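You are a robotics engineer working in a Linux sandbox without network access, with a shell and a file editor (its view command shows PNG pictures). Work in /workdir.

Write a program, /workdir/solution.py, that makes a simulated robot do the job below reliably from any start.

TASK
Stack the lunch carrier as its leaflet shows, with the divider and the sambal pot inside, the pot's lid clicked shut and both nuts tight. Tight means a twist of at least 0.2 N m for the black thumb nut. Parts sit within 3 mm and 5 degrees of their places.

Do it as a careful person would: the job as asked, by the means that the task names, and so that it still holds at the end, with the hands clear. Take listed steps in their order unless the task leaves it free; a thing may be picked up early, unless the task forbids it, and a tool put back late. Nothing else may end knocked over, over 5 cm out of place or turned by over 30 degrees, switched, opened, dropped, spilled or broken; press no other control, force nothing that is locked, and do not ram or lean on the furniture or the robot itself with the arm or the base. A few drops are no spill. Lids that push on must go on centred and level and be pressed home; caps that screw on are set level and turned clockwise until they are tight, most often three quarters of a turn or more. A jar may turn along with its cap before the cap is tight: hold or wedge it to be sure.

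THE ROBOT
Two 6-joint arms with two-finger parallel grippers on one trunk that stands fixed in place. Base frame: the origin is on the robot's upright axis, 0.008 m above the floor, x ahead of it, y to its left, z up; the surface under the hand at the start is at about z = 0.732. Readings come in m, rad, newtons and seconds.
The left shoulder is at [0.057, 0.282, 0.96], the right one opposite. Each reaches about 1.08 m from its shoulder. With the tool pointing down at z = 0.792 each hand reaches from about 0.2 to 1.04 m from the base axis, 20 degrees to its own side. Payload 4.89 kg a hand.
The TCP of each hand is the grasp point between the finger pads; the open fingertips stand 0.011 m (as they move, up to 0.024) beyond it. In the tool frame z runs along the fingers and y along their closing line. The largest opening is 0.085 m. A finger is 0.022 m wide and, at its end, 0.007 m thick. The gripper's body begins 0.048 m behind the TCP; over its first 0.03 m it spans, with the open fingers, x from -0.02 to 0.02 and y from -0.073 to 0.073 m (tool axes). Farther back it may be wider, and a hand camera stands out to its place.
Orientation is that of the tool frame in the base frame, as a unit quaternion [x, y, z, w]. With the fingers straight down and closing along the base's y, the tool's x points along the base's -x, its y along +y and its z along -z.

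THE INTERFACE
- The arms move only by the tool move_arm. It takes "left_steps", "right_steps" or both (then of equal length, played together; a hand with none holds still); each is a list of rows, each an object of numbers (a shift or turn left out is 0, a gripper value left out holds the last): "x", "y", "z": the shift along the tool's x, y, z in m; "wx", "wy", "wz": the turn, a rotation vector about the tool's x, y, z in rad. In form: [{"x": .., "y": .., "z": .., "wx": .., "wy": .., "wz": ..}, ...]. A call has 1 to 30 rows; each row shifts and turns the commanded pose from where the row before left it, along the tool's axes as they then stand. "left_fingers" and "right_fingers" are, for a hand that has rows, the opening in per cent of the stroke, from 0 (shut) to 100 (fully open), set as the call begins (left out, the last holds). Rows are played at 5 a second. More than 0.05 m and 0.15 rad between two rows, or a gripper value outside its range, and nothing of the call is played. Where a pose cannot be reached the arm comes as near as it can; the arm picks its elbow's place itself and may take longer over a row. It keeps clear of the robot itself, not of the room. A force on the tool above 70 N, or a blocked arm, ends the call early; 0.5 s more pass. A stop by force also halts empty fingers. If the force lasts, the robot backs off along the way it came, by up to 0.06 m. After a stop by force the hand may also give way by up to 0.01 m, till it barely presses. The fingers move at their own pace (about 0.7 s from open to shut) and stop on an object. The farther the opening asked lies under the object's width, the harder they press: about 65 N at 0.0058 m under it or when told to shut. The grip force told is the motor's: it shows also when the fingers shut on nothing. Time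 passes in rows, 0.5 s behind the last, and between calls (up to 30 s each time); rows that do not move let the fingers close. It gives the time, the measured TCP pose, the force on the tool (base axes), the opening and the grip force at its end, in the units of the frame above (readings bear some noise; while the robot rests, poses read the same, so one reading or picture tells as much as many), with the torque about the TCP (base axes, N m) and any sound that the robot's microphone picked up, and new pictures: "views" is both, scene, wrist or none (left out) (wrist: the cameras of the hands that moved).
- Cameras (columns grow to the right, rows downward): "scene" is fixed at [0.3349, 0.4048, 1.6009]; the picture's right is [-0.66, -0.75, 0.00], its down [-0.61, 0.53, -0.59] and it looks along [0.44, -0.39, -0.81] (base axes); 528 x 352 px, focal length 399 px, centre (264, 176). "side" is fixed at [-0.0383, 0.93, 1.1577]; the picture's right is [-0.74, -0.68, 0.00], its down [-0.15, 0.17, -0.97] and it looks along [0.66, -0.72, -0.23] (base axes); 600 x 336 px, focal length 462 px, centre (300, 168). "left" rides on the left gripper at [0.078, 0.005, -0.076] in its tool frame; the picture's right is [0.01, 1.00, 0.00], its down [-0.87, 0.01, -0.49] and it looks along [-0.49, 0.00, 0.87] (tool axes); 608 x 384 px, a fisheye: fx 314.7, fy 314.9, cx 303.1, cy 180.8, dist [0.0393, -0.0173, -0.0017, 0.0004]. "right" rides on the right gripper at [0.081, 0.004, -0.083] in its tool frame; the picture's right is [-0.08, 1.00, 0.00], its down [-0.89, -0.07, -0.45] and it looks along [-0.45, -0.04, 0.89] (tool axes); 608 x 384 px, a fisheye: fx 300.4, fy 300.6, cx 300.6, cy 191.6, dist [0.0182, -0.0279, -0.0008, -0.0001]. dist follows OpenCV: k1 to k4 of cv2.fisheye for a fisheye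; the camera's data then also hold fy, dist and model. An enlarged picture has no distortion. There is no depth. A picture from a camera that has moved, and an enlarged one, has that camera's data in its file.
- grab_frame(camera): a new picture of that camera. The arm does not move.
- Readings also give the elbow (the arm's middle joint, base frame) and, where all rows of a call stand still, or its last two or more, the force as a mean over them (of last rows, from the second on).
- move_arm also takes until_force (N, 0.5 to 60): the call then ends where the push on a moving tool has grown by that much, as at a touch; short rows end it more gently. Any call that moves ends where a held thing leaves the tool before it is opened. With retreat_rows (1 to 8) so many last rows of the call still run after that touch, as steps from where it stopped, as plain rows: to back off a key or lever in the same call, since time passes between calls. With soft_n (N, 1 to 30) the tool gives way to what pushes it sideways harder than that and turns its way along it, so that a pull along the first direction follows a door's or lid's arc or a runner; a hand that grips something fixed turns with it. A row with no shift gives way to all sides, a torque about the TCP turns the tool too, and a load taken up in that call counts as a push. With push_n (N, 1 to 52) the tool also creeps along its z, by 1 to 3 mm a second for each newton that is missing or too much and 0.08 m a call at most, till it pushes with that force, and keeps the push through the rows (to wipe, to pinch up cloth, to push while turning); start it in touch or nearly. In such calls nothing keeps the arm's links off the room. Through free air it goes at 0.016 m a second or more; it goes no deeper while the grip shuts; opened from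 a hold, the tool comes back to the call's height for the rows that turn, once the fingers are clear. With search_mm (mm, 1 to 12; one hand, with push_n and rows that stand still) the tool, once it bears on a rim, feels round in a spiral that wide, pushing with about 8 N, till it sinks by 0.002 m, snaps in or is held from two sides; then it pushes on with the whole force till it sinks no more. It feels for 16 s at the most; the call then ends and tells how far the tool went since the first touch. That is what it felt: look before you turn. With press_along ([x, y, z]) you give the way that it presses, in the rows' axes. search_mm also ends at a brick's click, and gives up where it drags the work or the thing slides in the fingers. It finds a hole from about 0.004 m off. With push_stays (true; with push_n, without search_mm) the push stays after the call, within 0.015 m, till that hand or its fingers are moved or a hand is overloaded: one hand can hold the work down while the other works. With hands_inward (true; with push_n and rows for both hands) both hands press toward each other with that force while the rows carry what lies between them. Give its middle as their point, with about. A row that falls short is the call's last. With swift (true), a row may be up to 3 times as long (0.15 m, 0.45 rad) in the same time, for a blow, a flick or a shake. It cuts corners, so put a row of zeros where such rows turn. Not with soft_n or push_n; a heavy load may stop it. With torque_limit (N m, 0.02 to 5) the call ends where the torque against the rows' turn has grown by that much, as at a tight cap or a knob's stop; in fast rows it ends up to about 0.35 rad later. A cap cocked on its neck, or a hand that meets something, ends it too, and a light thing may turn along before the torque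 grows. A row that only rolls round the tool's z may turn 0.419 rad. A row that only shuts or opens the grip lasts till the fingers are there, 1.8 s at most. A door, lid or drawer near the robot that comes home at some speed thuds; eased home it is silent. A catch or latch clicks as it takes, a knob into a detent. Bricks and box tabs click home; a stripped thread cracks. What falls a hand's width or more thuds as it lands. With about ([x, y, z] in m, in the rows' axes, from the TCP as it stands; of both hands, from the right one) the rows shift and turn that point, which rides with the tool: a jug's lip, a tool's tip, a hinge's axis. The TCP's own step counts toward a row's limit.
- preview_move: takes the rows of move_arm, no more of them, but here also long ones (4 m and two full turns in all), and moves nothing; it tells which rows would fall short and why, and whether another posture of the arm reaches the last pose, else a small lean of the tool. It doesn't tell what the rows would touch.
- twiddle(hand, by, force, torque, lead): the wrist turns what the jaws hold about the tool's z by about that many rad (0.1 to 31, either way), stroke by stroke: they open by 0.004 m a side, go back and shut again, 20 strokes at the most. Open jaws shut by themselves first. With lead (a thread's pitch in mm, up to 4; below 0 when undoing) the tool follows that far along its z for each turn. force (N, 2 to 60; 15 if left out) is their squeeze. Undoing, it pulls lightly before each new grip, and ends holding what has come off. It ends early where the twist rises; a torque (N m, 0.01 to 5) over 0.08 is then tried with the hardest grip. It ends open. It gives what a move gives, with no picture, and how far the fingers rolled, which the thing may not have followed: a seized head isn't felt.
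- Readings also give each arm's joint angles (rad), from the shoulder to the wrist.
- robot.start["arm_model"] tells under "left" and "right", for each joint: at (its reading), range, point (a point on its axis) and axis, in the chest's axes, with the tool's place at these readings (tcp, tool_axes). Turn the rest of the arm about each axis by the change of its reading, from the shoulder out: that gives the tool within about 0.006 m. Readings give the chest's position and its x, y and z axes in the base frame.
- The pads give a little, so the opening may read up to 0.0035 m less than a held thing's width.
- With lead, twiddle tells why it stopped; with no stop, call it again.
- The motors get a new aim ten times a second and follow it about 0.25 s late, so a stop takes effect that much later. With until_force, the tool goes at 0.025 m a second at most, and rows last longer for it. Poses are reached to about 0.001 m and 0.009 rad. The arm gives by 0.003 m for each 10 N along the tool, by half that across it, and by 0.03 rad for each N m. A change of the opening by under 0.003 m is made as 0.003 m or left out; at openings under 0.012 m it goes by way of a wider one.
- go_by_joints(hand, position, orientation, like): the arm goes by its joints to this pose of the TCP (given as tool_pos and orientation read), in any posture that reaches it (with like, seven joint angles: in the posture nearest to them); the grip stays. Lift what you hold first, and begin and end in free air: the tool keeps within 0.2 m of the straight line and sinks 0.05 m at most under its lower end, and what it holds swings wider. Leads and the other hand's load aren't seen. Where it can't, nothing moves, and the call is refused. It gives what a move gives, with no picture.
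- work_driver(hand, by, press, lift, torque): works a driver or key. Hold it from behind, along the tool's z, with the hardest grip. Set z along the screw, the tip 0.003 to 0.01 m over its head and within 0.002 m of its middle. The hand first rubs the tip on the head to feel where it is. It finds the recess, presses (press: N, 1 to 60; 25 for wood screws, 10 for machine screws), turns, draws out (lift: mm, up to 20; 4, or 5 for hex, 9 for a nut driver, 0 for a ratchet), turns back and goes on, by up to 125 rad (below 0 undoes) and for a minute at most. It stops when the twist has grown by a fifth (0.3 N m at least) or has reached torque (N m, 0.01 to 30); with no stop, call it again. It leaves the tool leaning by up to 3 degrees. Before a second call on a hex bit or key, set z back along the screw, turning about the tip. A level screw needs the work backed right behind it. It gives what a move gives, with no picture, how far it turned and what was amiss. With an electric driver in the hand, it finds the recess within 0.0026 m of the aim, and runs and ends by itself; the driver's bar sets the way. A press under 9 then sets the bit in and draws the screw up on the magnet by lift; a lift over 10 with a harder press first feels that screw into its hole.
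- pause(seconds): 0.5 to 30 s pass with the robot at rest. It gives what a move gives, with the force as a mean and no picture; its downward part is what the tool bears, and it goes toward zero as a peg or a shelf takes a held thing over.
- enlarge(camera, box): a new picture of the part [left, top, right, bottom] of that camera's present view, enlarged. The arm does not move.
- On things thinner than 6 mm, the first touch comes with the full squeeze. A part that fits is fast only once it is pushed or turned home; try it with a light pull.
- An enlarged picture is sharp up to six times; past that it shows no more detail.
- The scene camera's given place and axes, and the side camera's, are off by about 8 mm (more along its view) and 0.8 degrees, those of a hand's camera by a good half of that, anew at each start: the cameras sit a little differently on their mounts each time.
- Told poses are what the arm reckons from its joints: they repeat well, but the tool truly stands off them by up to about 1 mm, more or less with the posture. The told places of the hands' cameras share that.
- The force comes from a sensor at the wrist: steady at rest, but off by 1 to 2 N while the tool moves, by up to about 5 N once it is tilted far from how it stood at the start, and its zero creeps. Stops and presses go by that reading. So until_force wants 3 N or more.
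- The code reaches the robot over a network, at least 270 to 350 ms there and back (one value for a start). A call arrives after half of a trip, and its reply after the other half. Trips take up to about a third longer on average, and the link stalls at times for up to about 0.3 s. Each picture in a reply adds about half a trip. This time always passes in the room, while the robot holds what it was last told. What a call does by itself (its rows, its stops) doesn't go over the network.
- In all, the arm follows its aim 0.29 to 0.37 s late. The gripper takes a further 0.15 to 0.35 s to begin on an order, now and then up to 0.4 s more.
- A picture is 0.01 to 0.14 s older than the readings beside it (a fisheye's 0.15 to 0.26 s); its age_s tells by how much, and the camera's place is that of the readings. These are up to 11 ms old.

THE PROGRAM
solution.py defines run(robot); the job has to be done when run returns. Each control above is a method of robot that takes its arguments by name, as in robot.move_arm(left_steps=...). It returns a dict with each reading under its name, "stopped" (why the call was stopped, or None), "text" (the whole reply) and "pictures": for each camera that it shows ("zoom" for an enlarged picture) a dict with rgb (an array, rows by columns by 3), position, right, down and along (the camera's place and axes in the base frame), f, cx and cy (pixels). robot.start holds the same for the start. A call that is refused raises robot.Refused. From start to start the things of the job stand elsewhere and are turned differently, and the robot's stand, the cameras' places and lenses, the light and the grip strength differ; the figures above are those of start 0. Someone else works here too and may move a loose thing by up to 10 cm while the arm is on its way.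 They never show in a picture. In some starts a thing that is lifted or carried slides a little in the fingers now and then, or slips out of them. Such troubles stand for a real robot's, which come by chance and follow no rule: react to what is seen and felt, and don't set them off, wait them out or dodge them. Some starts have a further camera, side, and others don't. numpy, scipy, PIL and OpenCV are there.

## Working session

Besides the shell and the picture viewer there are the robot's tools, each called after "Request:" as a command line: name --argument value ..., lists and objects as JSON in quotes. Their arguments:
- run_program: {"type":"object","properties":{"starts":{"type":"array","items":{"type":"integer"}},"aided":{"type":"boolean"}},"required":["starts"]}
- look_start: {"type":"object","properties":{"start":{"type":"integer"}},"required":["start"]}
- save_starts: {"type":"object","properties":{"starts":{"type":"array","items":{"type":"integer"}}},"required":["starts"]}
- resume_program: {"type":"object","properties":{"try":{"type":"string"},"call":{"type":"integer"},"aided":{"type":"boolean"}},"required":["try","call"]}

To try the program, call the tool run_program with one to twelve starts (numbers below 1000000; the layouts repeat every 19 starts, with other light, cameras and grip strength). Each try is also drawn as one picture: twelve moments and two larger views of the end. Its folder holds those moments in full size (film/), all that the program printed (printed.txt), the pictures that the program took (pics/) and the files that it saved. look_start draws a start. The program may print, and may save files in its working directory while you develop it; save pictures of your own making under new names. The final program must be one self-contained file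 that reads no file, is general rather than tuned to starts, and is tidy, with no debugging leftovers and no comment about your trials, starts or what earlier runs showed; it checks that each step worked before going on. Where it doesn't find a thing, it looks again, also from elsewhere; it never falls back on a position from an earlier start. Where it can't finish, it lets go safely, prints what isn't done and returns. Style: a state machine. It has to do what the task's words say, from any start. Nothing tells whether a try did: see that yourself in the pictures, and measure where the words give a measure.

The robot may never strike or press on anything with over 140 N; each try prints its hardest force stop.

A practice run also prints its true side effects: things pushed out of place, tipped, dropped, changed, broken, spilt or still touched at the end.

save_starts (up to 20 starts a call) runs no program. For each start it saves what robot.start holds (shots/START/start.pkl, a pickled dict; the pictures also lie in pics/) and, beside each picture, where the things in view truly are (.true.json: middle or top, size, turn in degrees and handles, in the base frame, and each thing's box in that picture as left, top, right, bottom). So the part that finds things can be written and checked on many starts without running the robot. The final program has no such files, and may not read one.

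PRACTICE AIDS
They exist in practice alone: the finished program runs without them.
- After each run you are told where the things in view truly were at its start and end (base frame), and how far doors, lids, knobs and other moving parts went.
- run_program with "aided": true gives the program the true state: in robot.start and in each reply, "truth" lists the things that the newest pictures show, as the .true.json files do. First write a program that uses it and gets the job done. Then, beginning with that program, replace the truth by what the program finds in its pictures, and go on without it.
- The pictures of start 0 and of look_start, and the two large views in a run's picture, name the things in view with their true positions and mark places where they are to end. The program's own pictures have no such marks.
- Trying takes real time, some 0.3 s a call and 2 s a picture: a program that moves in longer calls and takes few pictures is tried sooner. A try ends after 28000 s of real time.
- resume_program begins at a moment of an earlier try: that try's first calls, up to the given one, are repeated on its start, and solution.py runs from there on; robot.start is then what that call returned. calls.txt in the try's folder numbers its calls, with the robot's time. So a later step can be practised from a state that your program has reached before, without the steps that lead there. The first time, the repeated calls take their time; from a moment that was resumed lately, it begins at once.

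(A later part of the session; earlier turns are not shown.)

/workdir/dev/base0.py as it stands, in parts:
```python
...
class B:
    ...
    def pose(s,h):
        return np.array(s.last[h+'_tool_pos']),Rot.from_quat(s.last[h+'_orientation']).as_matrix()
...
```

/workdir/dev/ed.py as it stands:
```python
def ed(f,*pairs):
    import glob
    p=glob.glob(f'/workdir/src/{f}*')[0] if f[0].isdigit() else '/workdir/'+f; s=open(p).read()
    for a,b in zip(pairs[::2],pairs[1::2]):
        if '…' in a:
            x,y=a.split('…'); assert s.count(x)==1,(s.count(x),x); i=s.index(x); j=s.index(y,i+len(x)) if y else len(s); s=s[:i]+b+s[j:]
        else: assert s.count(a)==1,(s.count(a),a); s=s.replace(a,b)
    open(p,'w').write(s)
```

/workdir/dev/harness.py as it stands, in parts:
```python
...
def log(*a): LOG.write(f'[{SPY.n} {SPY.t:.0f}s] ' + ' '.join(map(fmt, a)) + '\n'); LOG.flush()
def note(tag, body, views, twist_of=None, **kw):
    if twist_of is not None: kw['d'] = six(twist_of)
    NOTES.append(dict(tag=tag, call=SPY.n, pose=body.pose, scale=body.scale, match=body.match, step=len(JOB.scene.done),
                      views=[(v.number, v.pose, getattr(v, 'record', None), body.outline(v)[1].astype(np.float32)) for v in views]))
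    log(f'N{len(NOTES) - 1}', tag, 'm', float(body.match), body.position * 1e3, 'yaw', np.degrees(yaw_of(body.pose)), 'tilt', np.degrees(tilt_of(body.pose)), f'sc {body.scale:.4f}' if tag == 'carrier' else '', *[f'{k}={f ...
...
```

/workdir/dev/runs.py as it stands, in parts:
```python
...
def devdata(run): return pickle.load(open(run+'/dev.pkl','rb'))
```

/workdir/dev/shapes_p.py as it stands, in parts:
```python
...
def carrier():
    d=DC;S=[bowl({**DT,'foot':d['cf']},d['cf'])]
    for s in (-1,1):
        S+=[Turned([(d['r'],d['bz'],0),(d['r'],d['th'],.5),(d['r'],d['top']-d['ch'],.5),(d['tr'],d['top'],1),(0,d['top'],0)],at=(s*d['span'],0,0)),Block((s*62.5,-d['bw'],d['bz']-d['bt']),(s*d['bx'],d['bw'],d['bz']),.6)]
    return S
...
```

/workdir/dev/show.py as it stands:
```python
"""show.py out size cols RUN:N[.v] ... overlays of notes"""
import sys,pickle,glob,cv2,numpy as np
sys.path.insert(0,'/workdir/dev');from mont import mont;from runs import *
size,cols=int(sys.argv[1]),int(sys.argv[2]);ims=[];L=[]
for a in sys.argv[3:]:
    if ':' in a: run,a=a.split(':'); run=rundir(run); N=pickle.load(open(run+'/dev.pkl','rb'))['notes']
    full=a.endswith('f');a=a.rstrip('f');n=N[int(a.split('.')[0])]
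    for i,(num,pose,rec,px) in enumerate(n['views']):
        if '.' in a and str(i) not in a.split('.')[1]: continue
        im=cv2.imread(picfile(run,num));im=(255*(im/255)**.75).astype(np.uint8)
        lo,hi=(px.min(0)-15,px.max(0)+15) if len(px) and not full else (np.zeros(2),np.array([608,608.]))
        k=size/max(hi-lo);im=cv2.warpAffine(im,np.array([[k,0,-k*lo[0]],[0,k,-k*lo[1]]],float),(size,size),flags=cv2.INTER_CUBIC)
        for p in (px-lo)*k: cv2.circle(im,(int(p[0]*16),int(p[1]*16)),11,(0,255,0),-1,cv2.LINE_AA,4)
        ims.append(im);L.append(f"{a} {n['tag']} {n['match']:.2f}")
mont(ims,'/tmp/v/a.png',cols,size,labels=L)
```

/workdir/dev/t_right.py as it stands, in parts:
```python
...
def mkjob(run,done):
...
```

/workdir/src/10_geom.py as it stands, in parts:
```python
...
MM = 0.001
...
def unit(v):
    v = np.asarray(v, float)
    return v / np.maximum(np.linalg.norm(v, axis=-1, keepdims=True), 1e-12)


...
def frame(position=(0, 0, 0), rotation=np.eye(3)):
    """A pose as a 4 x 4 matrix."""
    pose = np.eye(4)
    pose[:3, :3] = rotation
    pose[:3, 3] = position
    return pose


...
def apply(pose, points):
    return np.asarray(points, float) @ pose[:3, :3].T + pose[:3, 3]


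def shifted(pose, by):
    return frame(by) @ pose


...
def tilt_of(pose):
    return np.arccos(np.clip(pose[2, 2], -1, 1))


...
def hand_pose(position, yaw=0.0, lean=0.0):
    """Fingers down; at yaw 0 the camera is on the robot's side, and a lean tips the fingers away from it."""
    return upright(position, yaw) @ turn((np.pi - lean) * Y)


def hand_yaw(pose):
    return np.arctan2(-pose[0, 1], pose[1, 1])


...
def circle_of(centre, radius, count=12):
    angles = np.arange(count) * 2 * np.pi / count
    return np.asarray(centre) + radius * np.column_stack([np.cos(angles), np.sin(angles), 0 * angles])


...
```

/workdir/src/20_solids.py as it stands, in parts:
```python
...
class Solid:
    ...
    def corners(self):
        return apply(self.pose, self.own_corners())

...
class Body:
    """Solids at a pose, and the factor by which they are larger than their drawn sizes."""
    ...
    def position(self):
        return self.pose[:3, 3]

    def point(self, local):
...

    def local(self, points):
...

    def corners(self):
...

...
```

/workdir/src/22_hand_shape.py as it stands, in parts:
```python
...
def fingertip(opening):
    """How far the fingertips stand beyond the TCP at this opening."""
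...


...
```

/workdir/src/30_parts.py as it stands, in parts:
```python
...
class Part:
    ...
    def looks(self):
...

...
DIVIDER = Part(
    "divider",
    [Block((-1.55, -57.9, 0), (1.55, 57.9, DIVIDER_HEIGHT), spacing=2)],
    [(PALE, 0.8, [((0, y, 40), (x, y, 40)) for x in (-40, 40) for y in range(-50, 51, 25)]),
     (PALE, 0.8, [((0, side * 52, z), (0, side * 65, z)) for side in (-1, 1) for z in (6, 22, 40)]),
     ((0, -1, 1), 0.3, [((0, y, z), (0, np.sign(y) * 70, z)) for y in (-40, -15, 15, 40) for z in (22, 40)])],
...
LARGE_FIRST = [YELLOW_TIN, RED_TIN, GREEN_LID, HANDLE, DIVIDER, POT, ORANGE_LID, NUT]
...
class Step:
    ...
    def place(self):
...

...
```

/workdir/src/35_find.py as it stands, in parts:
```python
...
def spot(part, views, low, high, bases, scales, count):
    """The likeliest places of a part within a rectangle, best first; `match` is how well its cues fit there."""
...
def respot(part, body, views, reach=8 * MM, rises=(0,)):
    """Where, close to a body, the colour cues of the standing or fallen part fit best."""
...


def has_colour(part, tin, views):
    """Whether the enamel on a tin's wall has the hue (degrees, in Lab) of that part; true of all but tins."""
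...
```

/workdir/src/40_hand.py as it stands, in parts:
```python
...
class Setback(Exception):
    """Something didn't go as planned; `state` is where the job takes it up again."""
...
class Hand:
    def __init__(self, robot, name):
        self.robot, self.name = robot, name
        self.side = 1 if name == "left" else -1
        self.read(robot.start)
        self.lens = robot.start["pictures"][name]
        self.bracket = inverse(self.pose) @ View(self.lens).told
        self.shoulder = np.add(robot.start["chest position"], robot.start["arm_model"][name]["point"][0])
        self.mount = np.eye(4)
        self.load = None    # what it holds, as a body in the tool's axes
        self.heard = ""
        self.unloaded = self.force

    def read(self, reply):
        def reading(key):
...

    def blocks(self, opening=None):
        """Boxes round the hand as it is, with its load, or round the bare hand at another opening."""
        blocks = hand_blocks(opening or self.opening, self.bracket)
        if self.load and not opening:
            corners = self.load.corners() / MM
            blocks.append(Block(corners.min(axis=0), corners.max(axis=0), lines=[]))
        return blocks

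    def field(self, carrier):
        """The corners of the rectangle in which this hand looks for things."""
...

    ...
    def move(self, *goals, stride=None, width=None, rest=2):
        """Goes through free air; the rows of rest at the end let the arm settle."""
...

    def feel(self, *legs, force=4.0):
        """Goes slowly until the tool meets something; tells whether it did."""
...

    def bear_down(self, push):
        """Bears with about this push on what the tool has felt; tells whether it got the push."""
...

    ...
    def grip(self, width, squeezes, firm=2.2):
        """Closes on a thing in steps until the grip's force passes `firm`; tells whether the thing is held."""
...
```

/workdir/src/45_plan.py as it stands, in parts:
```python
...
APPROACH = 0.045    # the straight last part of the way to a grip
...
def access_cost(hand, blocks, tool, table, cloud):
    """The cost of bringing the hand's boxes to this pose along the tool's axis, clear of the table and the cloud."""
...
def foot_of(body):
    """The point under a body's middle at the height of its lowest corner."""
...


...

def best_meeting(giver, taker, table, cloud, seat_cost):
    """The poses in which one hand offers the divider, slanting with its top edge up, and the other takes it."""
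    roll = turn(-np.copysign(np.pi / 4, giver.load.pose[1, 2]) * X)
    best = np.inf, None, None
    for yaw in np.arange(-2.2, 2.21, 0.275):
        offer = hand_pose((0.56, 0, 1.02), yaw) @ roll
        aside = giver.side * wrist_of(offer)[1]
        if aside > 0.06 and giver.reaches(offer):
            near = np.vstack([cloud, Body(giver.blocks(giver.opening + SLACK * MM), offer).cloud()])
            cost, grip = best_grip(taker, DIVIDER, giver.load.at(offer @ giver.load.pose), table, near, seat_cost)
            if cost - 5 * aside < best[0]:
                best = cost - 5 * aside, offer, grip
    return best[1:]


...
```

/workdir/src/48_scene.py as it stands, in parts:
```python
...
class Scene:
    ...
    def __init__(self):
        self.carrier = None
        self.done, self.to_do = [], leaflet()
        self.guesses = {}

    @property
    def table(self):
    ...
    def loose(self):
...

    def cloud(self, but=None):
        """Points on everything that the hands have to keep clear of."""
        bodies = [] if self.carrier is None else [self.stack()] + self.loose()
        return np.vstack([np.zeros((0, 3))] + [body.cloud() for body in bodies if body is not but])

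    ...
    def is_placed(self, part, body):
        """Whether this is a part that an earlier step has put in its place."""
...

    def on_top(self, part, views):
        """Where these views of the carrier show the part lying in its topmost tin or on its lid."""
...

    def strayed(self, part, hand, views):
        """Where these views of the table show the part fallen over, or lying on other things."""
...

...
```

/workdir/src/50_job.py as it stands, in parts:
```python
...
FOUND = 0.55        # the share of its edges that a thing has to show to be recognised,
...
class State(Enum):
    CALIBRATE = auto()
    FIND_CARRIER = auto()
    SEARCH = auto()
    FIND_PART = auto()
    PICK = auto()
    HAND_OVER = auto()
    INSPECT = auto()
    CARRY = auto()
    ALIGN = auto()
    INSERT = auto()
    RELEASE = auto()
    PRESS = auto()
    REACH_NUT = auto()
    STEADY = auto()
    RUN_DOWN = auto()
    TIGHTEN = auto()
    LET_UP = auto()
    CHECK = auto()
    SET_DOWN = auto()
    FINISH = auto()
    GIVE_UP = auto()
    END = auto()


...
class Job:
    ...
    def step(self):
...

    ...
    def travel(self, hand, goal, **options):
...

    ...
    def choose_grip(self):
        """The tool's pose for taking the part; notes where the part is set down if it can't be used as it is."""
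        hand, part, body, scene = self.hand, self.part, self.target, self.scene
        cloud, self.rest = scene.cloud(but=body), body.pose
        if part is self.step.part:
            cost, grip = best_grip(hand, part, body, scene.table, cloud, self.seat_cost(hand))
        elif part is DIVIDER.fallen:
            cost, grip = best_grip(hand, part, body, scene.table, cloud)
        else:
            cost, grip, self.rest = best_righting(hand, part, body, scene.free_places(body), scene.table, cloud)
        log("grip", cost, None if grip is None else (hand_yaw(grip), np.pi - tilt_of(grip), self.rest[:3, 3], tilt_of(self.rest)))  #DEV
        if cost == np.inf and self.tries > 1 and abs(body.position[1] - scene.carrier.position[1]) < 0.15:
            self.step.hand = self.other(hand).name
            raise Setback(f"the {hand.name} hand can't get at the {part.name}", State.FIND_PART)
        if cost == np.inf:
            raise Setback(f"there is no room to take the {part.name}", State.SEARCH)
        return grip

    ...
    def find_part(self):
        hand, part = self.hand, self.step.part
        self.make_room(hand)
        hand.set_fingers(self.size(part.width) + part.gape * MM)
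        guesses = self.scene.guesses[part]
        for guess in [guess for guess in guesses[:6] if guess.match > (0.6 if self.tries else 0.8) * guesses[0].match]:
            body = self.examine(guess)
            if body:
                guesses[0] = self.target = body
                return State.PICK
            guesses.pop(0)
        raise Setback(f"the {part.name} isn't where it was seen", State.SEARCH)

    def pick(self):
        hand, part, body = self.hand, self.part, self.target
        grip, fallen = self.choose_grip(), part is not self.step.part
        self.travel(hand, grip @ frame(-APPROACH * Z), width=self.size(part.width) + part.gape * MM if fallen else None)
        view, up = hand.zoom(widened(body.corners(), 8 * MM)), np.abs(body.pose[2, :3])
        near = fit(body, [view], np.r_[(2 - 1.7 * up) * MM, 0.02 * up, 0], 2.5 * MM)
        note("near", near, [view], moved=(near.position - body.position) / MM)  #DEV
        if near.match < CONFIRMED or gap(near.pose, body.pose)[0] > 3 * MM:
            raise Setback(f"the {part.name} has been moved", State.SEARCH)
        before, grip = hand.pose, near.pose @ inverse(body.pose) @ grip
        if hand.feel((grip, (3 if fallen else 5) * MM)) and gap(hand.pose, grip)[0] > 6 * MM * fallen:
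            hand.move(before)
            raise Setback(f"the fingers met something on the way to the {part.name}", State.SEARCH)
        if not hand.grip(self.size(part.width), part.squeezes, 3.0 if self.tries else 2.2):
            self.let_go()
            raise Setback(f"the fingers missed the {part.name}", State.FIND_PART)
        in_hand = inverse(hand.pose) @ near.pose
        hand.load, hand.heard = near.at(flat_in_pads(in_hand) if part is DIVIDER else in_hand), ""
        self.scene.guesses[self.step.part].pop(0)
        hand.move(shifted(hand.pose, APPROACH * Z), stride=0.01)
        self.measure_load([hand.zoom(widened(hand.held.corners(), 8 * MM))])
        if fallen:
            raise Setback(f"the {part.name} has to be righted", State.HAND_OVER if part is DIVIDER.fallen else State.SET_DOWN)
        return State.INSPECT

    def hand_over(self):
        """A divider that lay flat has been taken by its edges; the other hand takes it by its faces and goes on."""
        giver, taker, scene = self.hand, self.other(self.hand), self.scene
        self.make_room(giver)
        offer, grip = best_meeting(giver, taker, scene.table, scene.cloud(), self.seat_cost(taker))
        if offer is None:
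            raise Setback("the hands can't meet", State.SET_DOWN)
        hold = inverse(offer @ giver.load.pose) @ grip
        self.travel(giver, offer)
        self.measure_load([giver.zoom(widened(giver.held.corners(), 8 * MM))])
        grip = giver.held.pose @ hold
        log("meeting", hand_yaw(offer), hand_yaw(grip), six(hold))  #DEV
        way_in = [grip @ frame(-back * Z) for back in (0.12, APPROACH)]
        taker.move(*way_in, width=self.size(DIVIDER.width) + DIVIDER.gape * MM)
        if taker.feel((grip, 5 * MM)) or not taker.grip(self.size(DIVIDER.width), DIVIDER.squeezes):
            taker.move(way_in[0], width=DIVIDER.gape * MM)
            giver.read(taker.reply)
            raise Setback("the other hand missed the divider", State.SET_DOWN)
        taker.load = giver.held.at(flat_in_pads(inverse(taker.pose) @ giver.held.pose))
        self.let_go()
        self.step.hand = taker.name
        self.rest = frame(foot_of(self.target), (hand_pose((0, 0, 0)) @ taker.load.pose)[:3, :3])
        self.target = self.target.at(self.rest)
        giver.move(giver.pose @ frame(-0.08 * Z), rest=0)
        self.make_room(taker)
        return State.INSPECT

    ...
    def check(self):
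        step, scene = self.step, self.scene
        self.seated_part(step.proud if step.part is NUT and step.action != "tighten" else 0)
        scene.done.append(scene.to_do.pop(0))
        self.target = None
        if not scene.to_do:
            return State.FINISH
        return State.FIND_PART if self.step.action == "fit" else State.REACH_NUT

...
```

Request:
run_program --starts '[25,28]' --aided true

```text
start 25: the program ran to its end; ended at 2802 s after 1017 calls; force stops 0; side effects: none; picture: runs/020_start25/film.png
truly, at the start (base frame, m): green tin middle [0.784, -0.062, 0.843], turned 167.0 degrees; blue divider middle [0.712, -0.476, 0.782], turned 69.0 degrees; yellow tin middle [0.657, 0.189, 0.79], turned -71.0 degrees; sambal pot middle [0.606, -0.127, 0.765], turned 60.0 degrees; red tin middle [0.865, 0.164, 0.79], turned -87.0 degrees; green lid middle [0.75, -0.32, 0.773], turned 12.0 degrees; carrying handle middle [0.65, -0.279, 0.788], turned 61.0 degrees; orange lid middle [0.564, -0.267, 0.766], turned 67.0 degrees; black thumb nut middle [0.55, -0.315, 0.768], turned -165.0 degrees; black thumb nut middle [0.53, -0.419, 0.768], turned -153.0 degrees; lid board middle [0.682, -0.342, 0.762], turned -103.0 degrees; tin board middle [0.796, 0.164, 0.755], turned -101.0 degrees; lunch carrier leaflet middle [1.016, -0.126, 0.882], turned -102.0 degrees
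truly, at the end (base frame, m): green tin middle [0.783, -0.059, 0.843], turned 165.0 degrees; blue divider middle [0.783, -0.059, 0.776], turned 165.0 degrees; yellow tin middle [0.784, -0.059, 0.83], turned -15.0 degrees; sambal pot middle [0.783, -0.058, 0.824], turned 66.0 degrees; red tin middle [0.784, -0.059, 0.883], turned 165.0 degrees; green lid middle [0.784, -0.058, 0.92], turned 165.0 degrees; carrying handle middle [0.783, -0.058, 0.944], turned 165.0 degrees; orange lid middle [0.783, -0.058, 0.839], turned 169.0 degrees; black thumb nut middle [0.857, -0.078, 0.927], turned -111.0 degrees; black thumb nut middle [0.709, -0.04, 0.927], turned 49.0 degrees; lid board middle [0.682, -0.342, 0.762], turned -103.0 degrees
pick: the orange lid has been moved
pick: the orange lid has to be righted
pick: the orange lid has to be righted
find_part: the handle isn't where it was seen
find_part: the handle isn't where it was seen
find_part: the handle isn't where it was seen
find_part: the handle isn't where it was seen
find_part: the handle isn't where it was seen
pick: the handle has to be righted
pick: the thumb nut has to be righted

start 28: the program ran to its end; ended at 927 s after 375 calls; force stops 0; side effects: divider was dropped, not set down; picture: runs/020_start28/film.png
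truly, at the start (base frame, m): green tin middle [0.73, 0.043, 0.835], turned -173.0 degrees; blue divider middle [0.828, -0.292, 0.771], turned 92.0 degrees; yellow tin middle [0.763, 0.371, 0.778], turned 98.0 degrees; sambal pot middle [0.534, 0.145, 0.754], turned -87.0 degrees; red tin middle [0.555, 0.342, 0.778], turned -168.0 degrees; green lid middle [0.777, -0.161, 0.762], turned 1.0 degrees; carrying handle middle [0.656, -0.176, 0.778], turned -72.0 degrees; orange lid middle [0.579, -0.237, 0.754], turned 36.0 degrees; black thumb nut middle [0.556, -0.335, 0.745], turned 25.0 degrees; black thumb nut middle [0.523, -0.281, 0.745], turned 112.0 degrees; lid board middle [0.71, -0.22, 0.75], turned -72.0 degrees; tin board middle [0.681, 0.372, 0.742], turned -76.0 degrees
truly, at the end (base frame, m): green tin middle [0.73, 0.043, 0.835], turned -173.0 degrees; blue divider middle [0.574, -0.071, 0.739], turned -67.0 degrees; yellow tin middle [0.763, 0.371, 0.778], turned 98.0 degrees; sambal pot middle [0.534, 0.145, 0.754], turned -87.0 degrees; red tin middle [0.555, 0.342, 0.778], turned -168.0 degrees; green lid middle [0.777, -0.161, 0.762], turned 1.0 degrees; carrying handle middle [0.656, -0.176, 0.778], turned -72.0 degrees; orange lid middle [0.579, -0.237, 0.754], turned 36.0 degrees; black thumb nut middle [0.556, -0.335, 0.745], turned 25.0 degrees; black thumb nut middle [0.523, -0.281, 0.745], turned 112.0 degrees; tin board middle [0.681, 0.372, 0.742], turned -76.0 degrees; checked tea towel middle [0.683, 0.619, 0.76], its own corners [[0.656, 0.691, 0.738], [0.771, 0.683, 0.738], [0.684, 0.558, 0.738], [0.546, 0.595, 0.738]], 21% lying open; lid board middle [0.71, -0.22, 0.75], turned -72.0 degrees
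pick: the fingers met something on the way to the divider
pick: the fingers met something on the way to the divider
pick: the fingers met something on the way to the divider
pick: the fingers met something on the way to the divider
pick: the fingers met something on the way to the divider
pick: the fingers met something on the way to the divider
pick: the fingers met something on the way to the divider
pick: the fingers met something on the way to the divider
pick: the fingers met something on the way to the divider
pick: the fingers met something on the way to the divider
pick: the fingers met something on the way to the divider
pick: the fingers met something on the way to the divider
not done: fit the divider, fit the yellow tin, fit the sambal pot, fit the orange lid, fit the red tin, fit the green lid, fit the handle, fit the thumb nut, fit the thumb nut, start the thumb nut, tighten the thumb nut, tighten the thumb nut
```

```bash
cd /workdir && grep -E "FELL|NOFALL|SETBACK|\] grip|meeting" runs/020_start25/log.txt | cut -c1-190; echo; sed -n '/FELL/,$p' runs/020_start28/log.txt | grep -A7 -m1 "\] grip" | cut -c1-330;  sed -n '/FELL/,$p' runs/020_start28/log.txt | grep -E "FELL| part m|until_force" | head -9 | cut -c1-190
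```

```text
[49 101s] grip 0.37 (np.float64(-0.3602691361179471), np.float64(2.5809568260370952e-08), array([ 0.71, -0.47,  0.76]), np.float64(2.580956827951785e-08))
[60 124s] FELL divider [([0.651, 0.025, 0.772], 0)]
[78 168s] grip 0.45 (np.float64(-1.205776331009126), np.float64(2.9802322387695312e-08), array([0.65, 0.03, 0.75]), np.float64(2.9802322387695312e-08))
[111 239s] grip 0.09 (np.float64(-1.2376390212827681), np.float64(1.4901161193847656e-08), array([0.66, 0.19, 0.76]), np.float64(1.4901161193847656e-08))
[139 302s] grip 3.67 (np.float64(-0.0014778986008691852), np.float64(1.4901161193847656e-08), array([ 0.61, -0.13,  0.75]), np.float64(1.4901161193847656e-08))
[146 316s] NOFALL
[167 355s] grip 0.79 (np.float64(-1.308849508062217), np.float64(0.4499999999957671), array([ 0.56, -0.27,  0.76]), np.float64(2.1073424255447017e-08))
[179 381s] FELL orange lid [([0.75, -0.32, 0.773], 0), ([0.475, 0.029, 0.756], 180)]
[233 551s] grip 0.38 (np.float64(0.23107554580476353), np.float64(0.7000000000000002), array([ 0.51, -0.16,  0.77]), np.float64(1.5715926535956126))
[235 562s] SETBACK the orange lid has been moved
[289 727s] grip 0.38 (np.float64(0.14773679116019456), np.float64(0.7000000000000002), array([ 0.51, -0.16,  0.77]), np.float64(1.5715926535952505))
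[296 747s] SETBACK the orange lid has to be righted
[309 775s] grip 0.37 (np.float64(0.001717993997346401), np.float64(0.7000000000000002), array([ 0.5 , -0.16,  0.75]), np.float64(0.00079632681024502))
[316 795s] SETBACK the orange lid has to be righted
[325 814s] grip 0.35 (np.float64(0.026042080839391538), np.float64(2.107342433887993e-08), array([ 0.5 , -0.16,  0.75]), np.float64(2.1073424255447017e-08))
[362 888s] grip 0.16 (np.float64(1.6269327420199593), np.float64(2.5809568260370952e-08), array([0.86, 0.16, 0.76]), np.float64(2.580956827951785e-08))
[390 951s] grip 0.22 (np.float64(-1.3534221058496883), np.float64(0.0), array([ 0.75, -0.32,  0.76]), np.float64(0.0))
[417 1008s] grip 0.07 (np.float64(1.0631984237826775), np.float64(3.650024149592923e-08), array([ 0.65, -0.28,  0.76]), np.float64(3.6500241499888574e-08))
[428 1033s] FELL handle [([0.575, -0.133, 0.761], 91)]
[470 1179s] SETBACK the handle isn't where it was seen
[504 1310s] SETBACK the handle isn't where it was seen
[534 1411s] SETBACK the handle isn't where it was seen
[568 1546s] SETBACK the handle isn't where it was seen
[618 1773s] SETBACK the handle isn't where it was seen
[640 1851s] grip 0.51 (np.float64(-1.096744688390054), np.float64(0.5250000000000004), array([ 0.5 , -0.06,  0.75]), np.float64(0.04579632680181034))
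[646 1873s] SETBACK the handle has to be righted
[655 1897s] grip 0.06 (np.float64(-0.9728821459632516), np.float64(0.0), array([ 0.49, -0.06,  0.75]), np.float64(0.0))
[682 1957s] grip 0.76 (np.float64(0.0014057813082971546), np.float64(0.45000000000026885), array([ 0.53, -0.42,  0.76]), np.float64(1.4901161193847656e-08))
[693 1981s] FELL thumb nut [([0.55, -0.315, 0.768], 0), ([0.497, -0.054, 0.763], 90)]
[711 2017s] grip 0.39 (np.float64(-1.5691229095064214), np.float64(2.9802322387695312e-08), array([ 0.55, -0.31,  0.76]), np.float64(2.9802322387695312e-08))
[746 2092s] grip 0.44 (np.float64(-0.6637116324353456), np.float64(1.0499999999999998), array([ 0.5 , -0.06,  0.75]), np.float64(0.0007963267944907826))
[752 2109s] SETBACK the thumb nut has to be righted
[761 2128s] grip 0.36 (np.float64(-0.017825302508120467), np.float64(0.4500000000001805), array([ 0.5 , -0.06,  0.75]), np.float64(0.0))
[772 2152s] FELL thumb nut [([0.858, -0.078, 0.933], 0), ([0.354, -0.197, 0.757], 0)]
[790 2190s] grip 0.00 (np.float64(0.007420943530421003), np.float64(0.0), array([ 0.35, -0.2 ,  0.75]), np.float64(0.0))

[82 172s] grip 0.01 (np.float64(0.3960553833481889), np.float64(1.4901161193847656e-08), array([ 0.58, -0.09,  0.74]), np.float64(1.5707963268160874))
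[83 181s]    . move_arm {'right_steps': 15, 'right_fingers': 63.78} [533.4 -88.2 803.9] F[-0.5, 0.1, 0.4] T[-0.01, -0.06, 0.01] o54.0 g0.0 
[84 181s] N8 near m 0.89 [581.98 -92.54 741.16] yaw -98.28 tilt 90.00  moved=[-0.49 -0.69 -0.13]
[85 185s]    . move_arm {'right_steps': 16, 'until_force': 4.0} [532.1 -88.3 768.3] F[-0.5, 1.0, 1.4] T[-0.12, -0.09, 0.03] o54.0 g0.1 {'stopped': "stopped in row 15 (right hand): the force on the tool changed by as much as was asked; the commanded pose now lies on the row's line, as far along as the tool got", 'stopped in row 1
[86 187s]    . move_arm {'right_steps': 3} [533.4 -88.2 804.4] F[-0.8, 0.0, -0.6] T[0.01, -0.1, -0.01] o54.0 g0.1 
[86 187s] SETBACK the fingers met something on the way to the divider
[86 187s] ===== SEARCH divider cpu 49
[87 188s]    . move_arm {'right_steps': 1, 'right_fingers': 100.0} [533.4 -88.1 804.4] F[-0.7, -0.2, -0.2] T[0.03, -0.09, -0.01] o84.8 g0.0 
[60 119s] FELL divider [([0.574, -0.071, 0.739], 90)]
[78 163s] N6 part m 0.74 [582.26 -92.27 741.9 ] yaw -66.73 tilt 91.78  likeness=0.95 alike=True
[82 172s] N7 part m 0.69 [582.47 -91.85 741.29] yaw -67.37 tilt 90.00  likeness=0.95 alike=True
[85 185s]    . move_arm {'right_steps': 16, 'until_force': 4.0} [532.1 -88.3 768.3] F[-0.5, 1.0, 1.4] T[-0.12, -0.09, 0.03] o54.0 g0.1 {'stopped': "stopped in row 15 (right hand): the force 
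[104 230s] N11 part m 0.75 [582.32 -92.41 742.1 ] yaw -67.03 tilt 92.05  likeness=0.95 alike=True
[108 239s] N12 part m 0.70 [582.47 -92.2  741.39] yaw -75.08 tilt 90.00  likeness=0.95 alike=True
[111 252s]    . move_arm {'right_steps': 16, 'until_force': 4.0} [532.7 -88.  767.9] F[-0.3, 0.7, 0.6] T[-0.12, -0.07, 0.01] o54.9 g0.3 {'stopped': "stopped in row 15 (right hand): the force
[130 297s] N16 part m 0.75 [582.25 -92.44 741.94] yaw -67.70 tilt 91.86  likeness=0.95 alike=True
[134 306s] N17 part m 0.70 [582.5  -92.01 741.26] yaw -71.91 tilt 90.00  likeness=0.95 alike=True
```

```bash
cd /workdir && . dev/env; python dev/show.py 420 3 20_28:7.0f 20_28:7.2f 20_28:8f; sed -n '/FELL orange/,/has to be righted/p;/FELL handle/,/has to be righted/p' runs/020_start25/log.txt | grep -E " part m| near m|stock (orange|handle)" | sed 's/yaw.*tilt/t/; s/likeness=//' | cut -c1-150 | head -64
```

```text
[192 404s] stock handle [([0.652, -0.278, 0.759], 0.67), ([0.82, -0.336, 0.759], 0.35)]
[192 404s] stock orange lid [([0.472, 0.028, 0.759], 0.72), ([0.7, -0.264, 0.749], 0.54), ([0.972, -0.086, 0.759], 0.52), ([0.898, 0.01, 0.749], 0.49)
[197 418s] N43 part m 0.50 [784.88 -61.19 818.29] t 29.74  0.94 alike=True
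[201 431s] N44 part m 0.49 [786.42 -60.99 815.55] t 34.86  0.91 alike=True
[205 450s] N45 part m 0.55 [784.96 -61.24 816.94] t 26.65  0.92 alike=True
[209 463s] N46 part m 0.50 [785.2  -61.23 816.93] t 31.63  0.90 alike=True
[213 481s] N47 part m 0.26 [ 741.29 -296.09  773.74] t 90.00  0.75 alike=True
[217 494s] N48 part m 0.32 [ 746.28 -299.97  789.99] t 111.88  0.54 alike=True
[221 511s] N49 part m 0.30 [ 780.69 -336.2   761.41] t 90.00  0.76 alike=True
[225 523s] N50 part m 0.25 [ 778.23 -338.08  768.69] t 90.00  0.78 alike=True
[229 542s] N51 part m 0.70 [474.14  29.85 763.49] t 180.00  0.85 alike=True
[233 551s] N52 part m 0.70 [474.38  30.22 763.46] t 180.00  0.86 alike=True
[235 562s] N53 near m 0.01 [473.78  30.14 763.43] t 180.00  moved=[-0.6  -0.07 -0.04]
[248 585s] stock handle [([0.65, -0.276, 0.759], 0.6), ([0.764, -0.23, 0.759], 0.47), ([0.718, -0.218, 0.759], 0.36)]
[248 585s] stock orange lid [([0.388, -0.026, 0.759], 0.66), ([0.972, -0.09, 0.759], 0.47), ([0.704, -0.252, 0.749], 0.43), ([0.772, -0.334, 0.759], 0
[253 598s] N56 part m 0.51 [786.2  -59.99 812.3 ] t 22.97  0.91 alike=True
[257 611s] N57 part m 0.46 [785.95 -59.93 813.17] t 23.28  0.89 alike=True
[261 628s] N58 part m 0.51 [784.71 -61.55 817.73] t 30.97  0.94 alike=True
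[265 641s] N59 part m 0.48 [784.31 -61.38 817.06] t 25.48  0.92 alike=True
[269 659s] N60 part m 0.35 [ 778.56 -334.77  753.9 ] t 90.00  0.76 alike=True
[273 671s] N61 part m 0.23 [ 777.   -334.79  771.73] t 90.00  0.75 alike=True
[277 689s] N62 part m 0.25 [ 742.07 -298.18  764.52] t 90.00  0.77 alike=True
[281 700s] N63 part m 0.23 [ 739.51 -296.76  770.78] t 90.00  0.77 alike=True
[285 718s] N64 part m 0.67 [390.35 -25.03 763.59] t 180.00  0.70 alike=True
[289 727s] N65 part m 0.68 [390.52 -24.75 763.51] t 180.00  0.75 alike=True
[291 737s] N66 near m 0.87 [389.8  -25.48 762.73] t 180.00  moved=[-0.71 -0.73 -0.78]
[441 1059s] stock handle [([0.864, -0.03, 0.749], 0.37), ([0.774, -0.23, 0.749], 0.36)]
[446 1076s] N109 part m 0.63 [ 587.03 -157.01  761.76] t 90.00  0.36 alike=True
[450 1087s] N110 part m 0.62 [ 587.12 -156.32  761.4 ] t 90.00  0.33 alike=False
[454 1103s] N111 part m 0.33 [784.74 -56.17 888.03] t 34.88  0.46 alike=True
[458 1119s] N112 part m 0.23 [761.55 -22.76 918.08] t 90.00  0.49 alike=True
[462 1146s] N113 part m 0.32 [735.91 -62.12 751.55] t 20.40  0.34 alike=False
[466 1162s] N114 part m 0.17 [ 855.38 -266.86  738.08] t 34.89  0.47 alike=True
[470 1179s] N115 part m 0.15 [ 856.34 -262.4   737.93] t 38.21  0.47 alike=True
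[483 1228s] stock handle [([0.766, -0.23, 0.76], 0.38)]
[488 1243s] N118 part m 0.63 [ 587.11 -156.86  761.86] t 90.00  0.35 alike=True
[492 1255s] N119 part m 0.64 [ 587.1  -156.35  761.6 ] t 90.00  0.35 alike=False
[496 1272s] N120 part m 0.22 [755.75 -21.77 767.96] t 24.45  0.34 alike=False
[500 1291s] N121 part m 0.27 [741.76 -89.74 881.7 ] t 23.42  0.32 alike=False
[504 1310s] N122 part m 0.28 [ 890.43 -256.46  715.63] t 25.07  0.33 alike=False
[517 1347s] stock handle [([0.824, -0.32, 0.759], 0.37)]
[522 1363s] N125 part m 0.63 [ 587.04 -156.94  761.97] t 90.00  0.36 alike=True
[526 1376s] N126 part m 0.64 [ 587.07 -156.34  761.56] t 90.00  0.34 alike=False
[530 1392s] N127 part m 0.32 [787.22 -37.32 878.96] t 30.27  0.42 alike=True
[534 1411s] N128 part m 0.23 [760.74 -20.21 918.83] t 90.00  0.47 alike=True
[547 1463s] stock handle [([0.91, -0.22, 0.75], 0.39), ([0.892, -0.022, 0.75], 0.36)]
[552 1480s] N131 part m 0.64 [ 587.04 -156.98  761.73] t 90.00  0.36 alike=True
[556 1492s] N132 part m 0.65 [ 587.11 -156.48  761.56] t 90.00  0.34 alike=False
[560 1509s] N133 part m 0.29 [741.56 -88.34 870.58] t 24.26  0.30 alike=False
[564 1527s] N134 part m 0.26 [ 886.49 -247.44  735.11] t 47.00  0.36 alike=True
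[568 1546s] N135 part m 0.21 [ 888.22 -260.37  732.2 ] t 33.61  0.36 alike=True
[581 1594s] stock handle [([0.768, -0.23, 0.759], 0.42), ([0.816, -0.066, 0.759], 0.35)]
[586 1612s] N138 part m 0.63 [ 586.99 -156.88  761.8 ] t 90.00  0.36 alike=True
[590 1624s] N139 part m 0.65 [ 586.99 -156.36  761.55] t 90.00  0.35 alike=False
[594 1640s] N140 part m 0.32 [783.65 -38.57 877.09] t 27.62  0.41 alike=True
[598 1657s] N141 part m 0.23 [760.59 -21.8  918.67] t 90.00  0.49 alike=True
[602 1684s] N142 part m 0.21 [ 771.25 -226.73  754.66] t 5.36  0.31 alike=False
[606 1703s] N143 part m 0.23 [742.96 -85.51 750.36] t 0.00  0.43 alike=True
[610 1723s] N144 part m 0.18 [731.95 -66.19 739.75] t 0.00  0.27 alike=False
[614 1754s] N145 part m 0.18 [ 857.67 -266.95  730.22] t 28.96  0.43 alike=True
[618 1773s] N146 part m 0.14 [ 857.52 -261.98  736.34] t 38.46  0.45 alike=True
[631 1821s] stock handle [([0.824, -0.322, 0.76], 0.35)]
[636 1840s] N149 part m 0.64 [ 587.15 -156.87  761.86] t 90.00  0.35 alike=True
[640 1851s] N150 part m 0.65 [ 587.19 -156.39  761.57] t 90.00  0.35 alike=True
```

View /tmp/v/a.png

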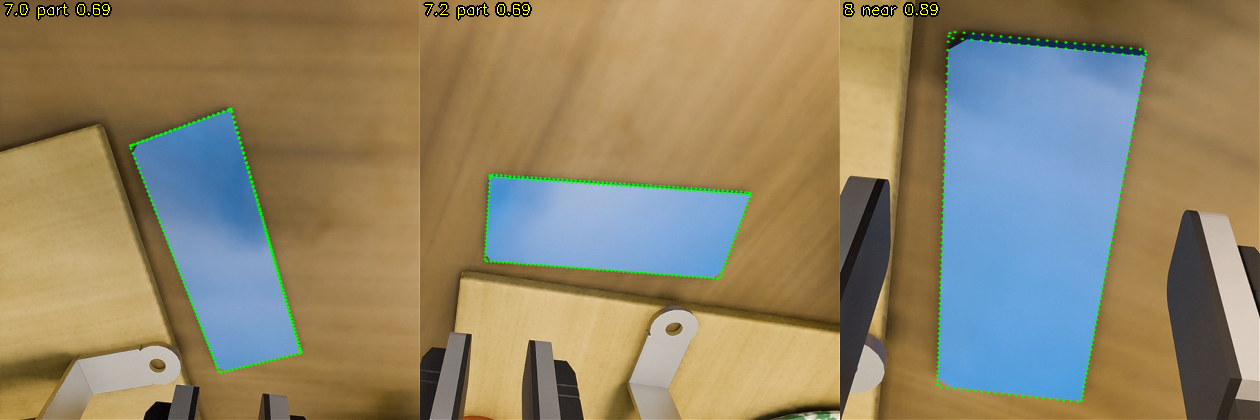

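```bash
cd /workdir && . dev/env; python - <<'E'
from ed import ed
ed('40','''        self.unloaded = self.force

''','''        self.unloaded, self.untwisted = self.force, self.torque

''','''        self.unloaded = self.force
        return bool''','''        self.unloaded, self.untwisted = self.force, self.torque
        return bool''','''    def blocks(self''','''    def touch_points(self):
        """Points on the tip of the open finger that has just met something."""
        side = -np.sign((self.torque - self.untwisted) @ self.pose[:3, 0])
        return apply(self.pose, [(x, side * (self.opening / 2 + 5 * MM), fingertip(self.opening)) for x in (-0.01, 0.01)])

    def blocks(self''')
ed('45','def best_meeting(','''def best_drag(hand, body, table, cloud):
    """The tool's pose with shut fingers on top of a body, and the way that leads the body into the open."""
    points, home = body.cloud()[::3], unit((hand.shoulder - body.position) * [1, 1, 0])
    near = np.vstack([cloud[np.linalg.norm(cloud - body.position, axis=1) < 0.2], hand.shoulder])

    def room(way):
        return min(np.linalg.norm(near[:, None] - points - way, axis=2).min(), 0.04)

    way = max(circle_of(0, 0.04), key=lambda way: room(way) + room(way / 4) + 0.3 * way @ home)
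    top = np.r_[foot_of(body)[:2], points[:, 2].max()]
    tools = [hand_pose(top, yaw, lean) @ frame((9 * MM * np.sign(lean), 0, -fingertip(0)))
             for lean in (0, 0.3, 0.6) for yaw in (0, -0.5, 0.5, -1, 1, -1.6, 1.6)]
    costs = [sum(access_cost(hand, hand.blocks(0.1 * MM), shifted(tool, by), table, cloud) for by in (0 * way, way))
             for tool in tools]
    return tools[np.argmin(costs)] if min(costs) < np.inf else None, way


def best_meeting(''')
ed('48','''        self.guesses = {}
''','''        self.guesses = {}
        self.bumps = []     # points at which a finger has met something unforeseen
''','''        return np.vstack([np.zeros((0, 3))] + [body''','''        return np.vstack([np.zeros((0, 3))] + self.bumps + [body''','    def is_placed(…    def on_top','''    def is_taken(self, point):
        """Whether this point is the middle of a small part that an earlier step has put in its place."""
        middles = [step.seat + step.part.middle + step.raised * Z for step in self.done if step.part.is_round]
        return any(np.linalg.norm(self.carrier.local(point) - middle) < 11 for middle in middles)

''','''        found = spot(part.looks[-1]…''','''        return spot(part.looks[-1], views, *hand.field(self.carrier), bases, [self.carrier.scale], 3)

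    def add_guesses(self, part, bodies, views=()):
        """Adds places at which the part may be; those that fall on other things count for less."""
        others = [body for body in [self.carrier] + self.loose() if body not in self.guesses[part]]
        others = np.vstack([body.cloud()[:, :2] for body in others])
        likely = [body for body in bodies if body.match > part.faintest and (not views or has_colour(part, body, views))]
        for body in likely:
            if np.linalg.norm(others - body.point(part.middle)[:2], axis=1).min() < 10 * MM:
                body.match *= 0.62
        self.guesses[part] = sorted(self.guesses[part] + likely, key=lambda body: -body.match)

    def take_stock(self, hand, views):
        """Notes where the views show this hand's parts; large parts go first, since they hide look-alikes."""
        parts = {step.part for step in self.to_do if step.hand == hand.name and step.action == "fit"}
        self.guesses.update({part: [] for part in parts})
        for part in sorted(parts, key=LARGE_FIRST.index):
            found = spot(part, views, *hand.field(self.carrier), [self.table, self.table + 0.01], [self.carrier.scale], 6)
            self.add_guesses(part, found, views)
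            log("stock", part.name, [(b.position.round(3).tolist(), round(float(b.match), 2)) for b in self.guesses[part]])  #DEV
''')
ed('50','''    HAND_OVER = auto()
''','''    DRAG = auto()
    HAND_OVER = auto()
''','''            alike = respot(…
    def measure_carrier''','''            likeness = respot(part, body, views).match
            found = body.match > FOUND + max(part.faintest - likeness, 0) and has_colour(part, body, views)
            note("part", body, views, likeness=likeness, found=found)  #DEV
            if body.match < 0.7 * FOUND or found and tilt_of(body.pose) < 0.33:
                break
        return body if found and not self.scene.is_taken(body.point(part.middle)) else None
''','''        if cost == np.inf and self.tries…        return grip''','''        if cost == np.inf:
            raise Setback(f"there is no room to take the {part.name}", State.DRAG if self.tries else State.SEARCH)
''','''            near_seat = [body] if…        return State.FIND_PART''','''            scene.add_guesses(step.part, [body] * bool(body.match > FOUND) + scene.on_top(step.part, self.carrier_views))
            scene.add_guesses(step.part, scene.strayed(step.part, hand, views), views)
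''','''(0.6 if self.tries else 0.8)''','''(0.5 if self.tries else 0.8)''','''            hand.move(before)
            raise Setback(f"the fingers met something on the way to the {part.name}", State.SEARCH)
''','''            self.scene.bumps.append(hand.touch_points())
            hand.move(before)
            raise Setback(f"the fingers met something on the way to the {part.name}", State.FIND_PART)
''','''    def hand_over(self):''','''    def drag(self):
        """Bears with shut fingers on a part that can't be taken where it lies, and draws it into the open."""
        hand, body, scene = self.hand, self.target, self.scene
        tool, way = best_drag(hand, body, scene.table, scene.cloud(but=body))
        scene.bumps = []
        log("drag", way, None if tool is None else tool[:3, 3])  #DEV
        if tool is None:
            raise Setback(f"the fingers can't get at the {self.part.name}", State.SEARCH)
        self.travel(hand, shifted(tool, 0.02 * Z), width=0)
        if hand.feel((shifted(tool, -(np.ptp(body.corners()[:, 2]) + 5 * MM) * Z), 3 * MM)) and hand.bear_down(5):
            hand.feel((shifted(hand.pose, way - 1.5 * MM * Z), 4 * MM), force=12.0)
            body.pose = shifted(body.pose, (hand.pose - tool)[:3, 3] * [0.8, 0.8, 0])
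        hand.move(shifted(hand.pose, APPROACH * Z), stride=0.01, rest=0)
        return State.FIND_PART

    def hand_over(self):''','''        self.target = None
        if not scene.to_do''','''        self.target, scene.bumps = None, []
        if not scene.to_do''')
E
grep -n "9 \* MM, 0" src/45*.py; sed -i 's/else tool\[:3, 3\])/else tool[:3, 3])/' src/50_job.py
python - <<'E'
from ed import ed
ed('50','''None if grip is None else (hand_yaw(grip), np.pi - tilt_of(grip), self.rest[:3, 3], tilt_of(self.rest)))''','''None if grip is None else np.r_[hand_yaw(grip), np.arctan2(-grip[2, 0], -grip[2, 2]), self.rest[:3, 3], tilt_of(self.rest)])''')
E
cat > /tmp/t3.py <<'E'
from t_right import *
job=mkjob('/workdir/runs/020_start28',0);sc=job.scene;n=devdata('/workdir/runs/020_start28')['notes'][7]
b=Body(DIVIDER.solids,n['pose'],n['scale']);sc.guesses[DIVIDER][0]=job.target=b
for i in range(4):
    try: g=job.choose_grip()
    except Setback as e: print(e);break
    print(g[:3,3],hand_yaw(g));h=job.hand;h.pose=shifted(g,.009*Z);h.opening=.054;h.torque=np.array([-.1,0,0]);sc.bumps.append(h.touch_points())
t=time.time();print(best_drag(h,b,sc.table,sc.cloud(but=b)),time.time()-t)
E
python /tmp/t3.py
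```

```text
230:        pose = hand_pose(place, -hand.side * yaw, lean) @ frame((-9 * MM, 0, -fingertip(0)))
[ 0.53 -0.09  0.76] 0.3960553833481889
[ 0.59 -0.07  0.76] 0.3960553833481889
there is no room to take the divider
(array([[-1.  ,  0.  ,  0.  ,  0.57],
       [ 0.  ,  1.  ,  0.  , -0.07],
       [-0.  ,  0.  , -1.  ,  0.77],
       [ 0.  ,  0.  ,  0.  ,  1.  ]]), array([-0.03,  0.02,  0.  ])) 0.5050010681152344
```

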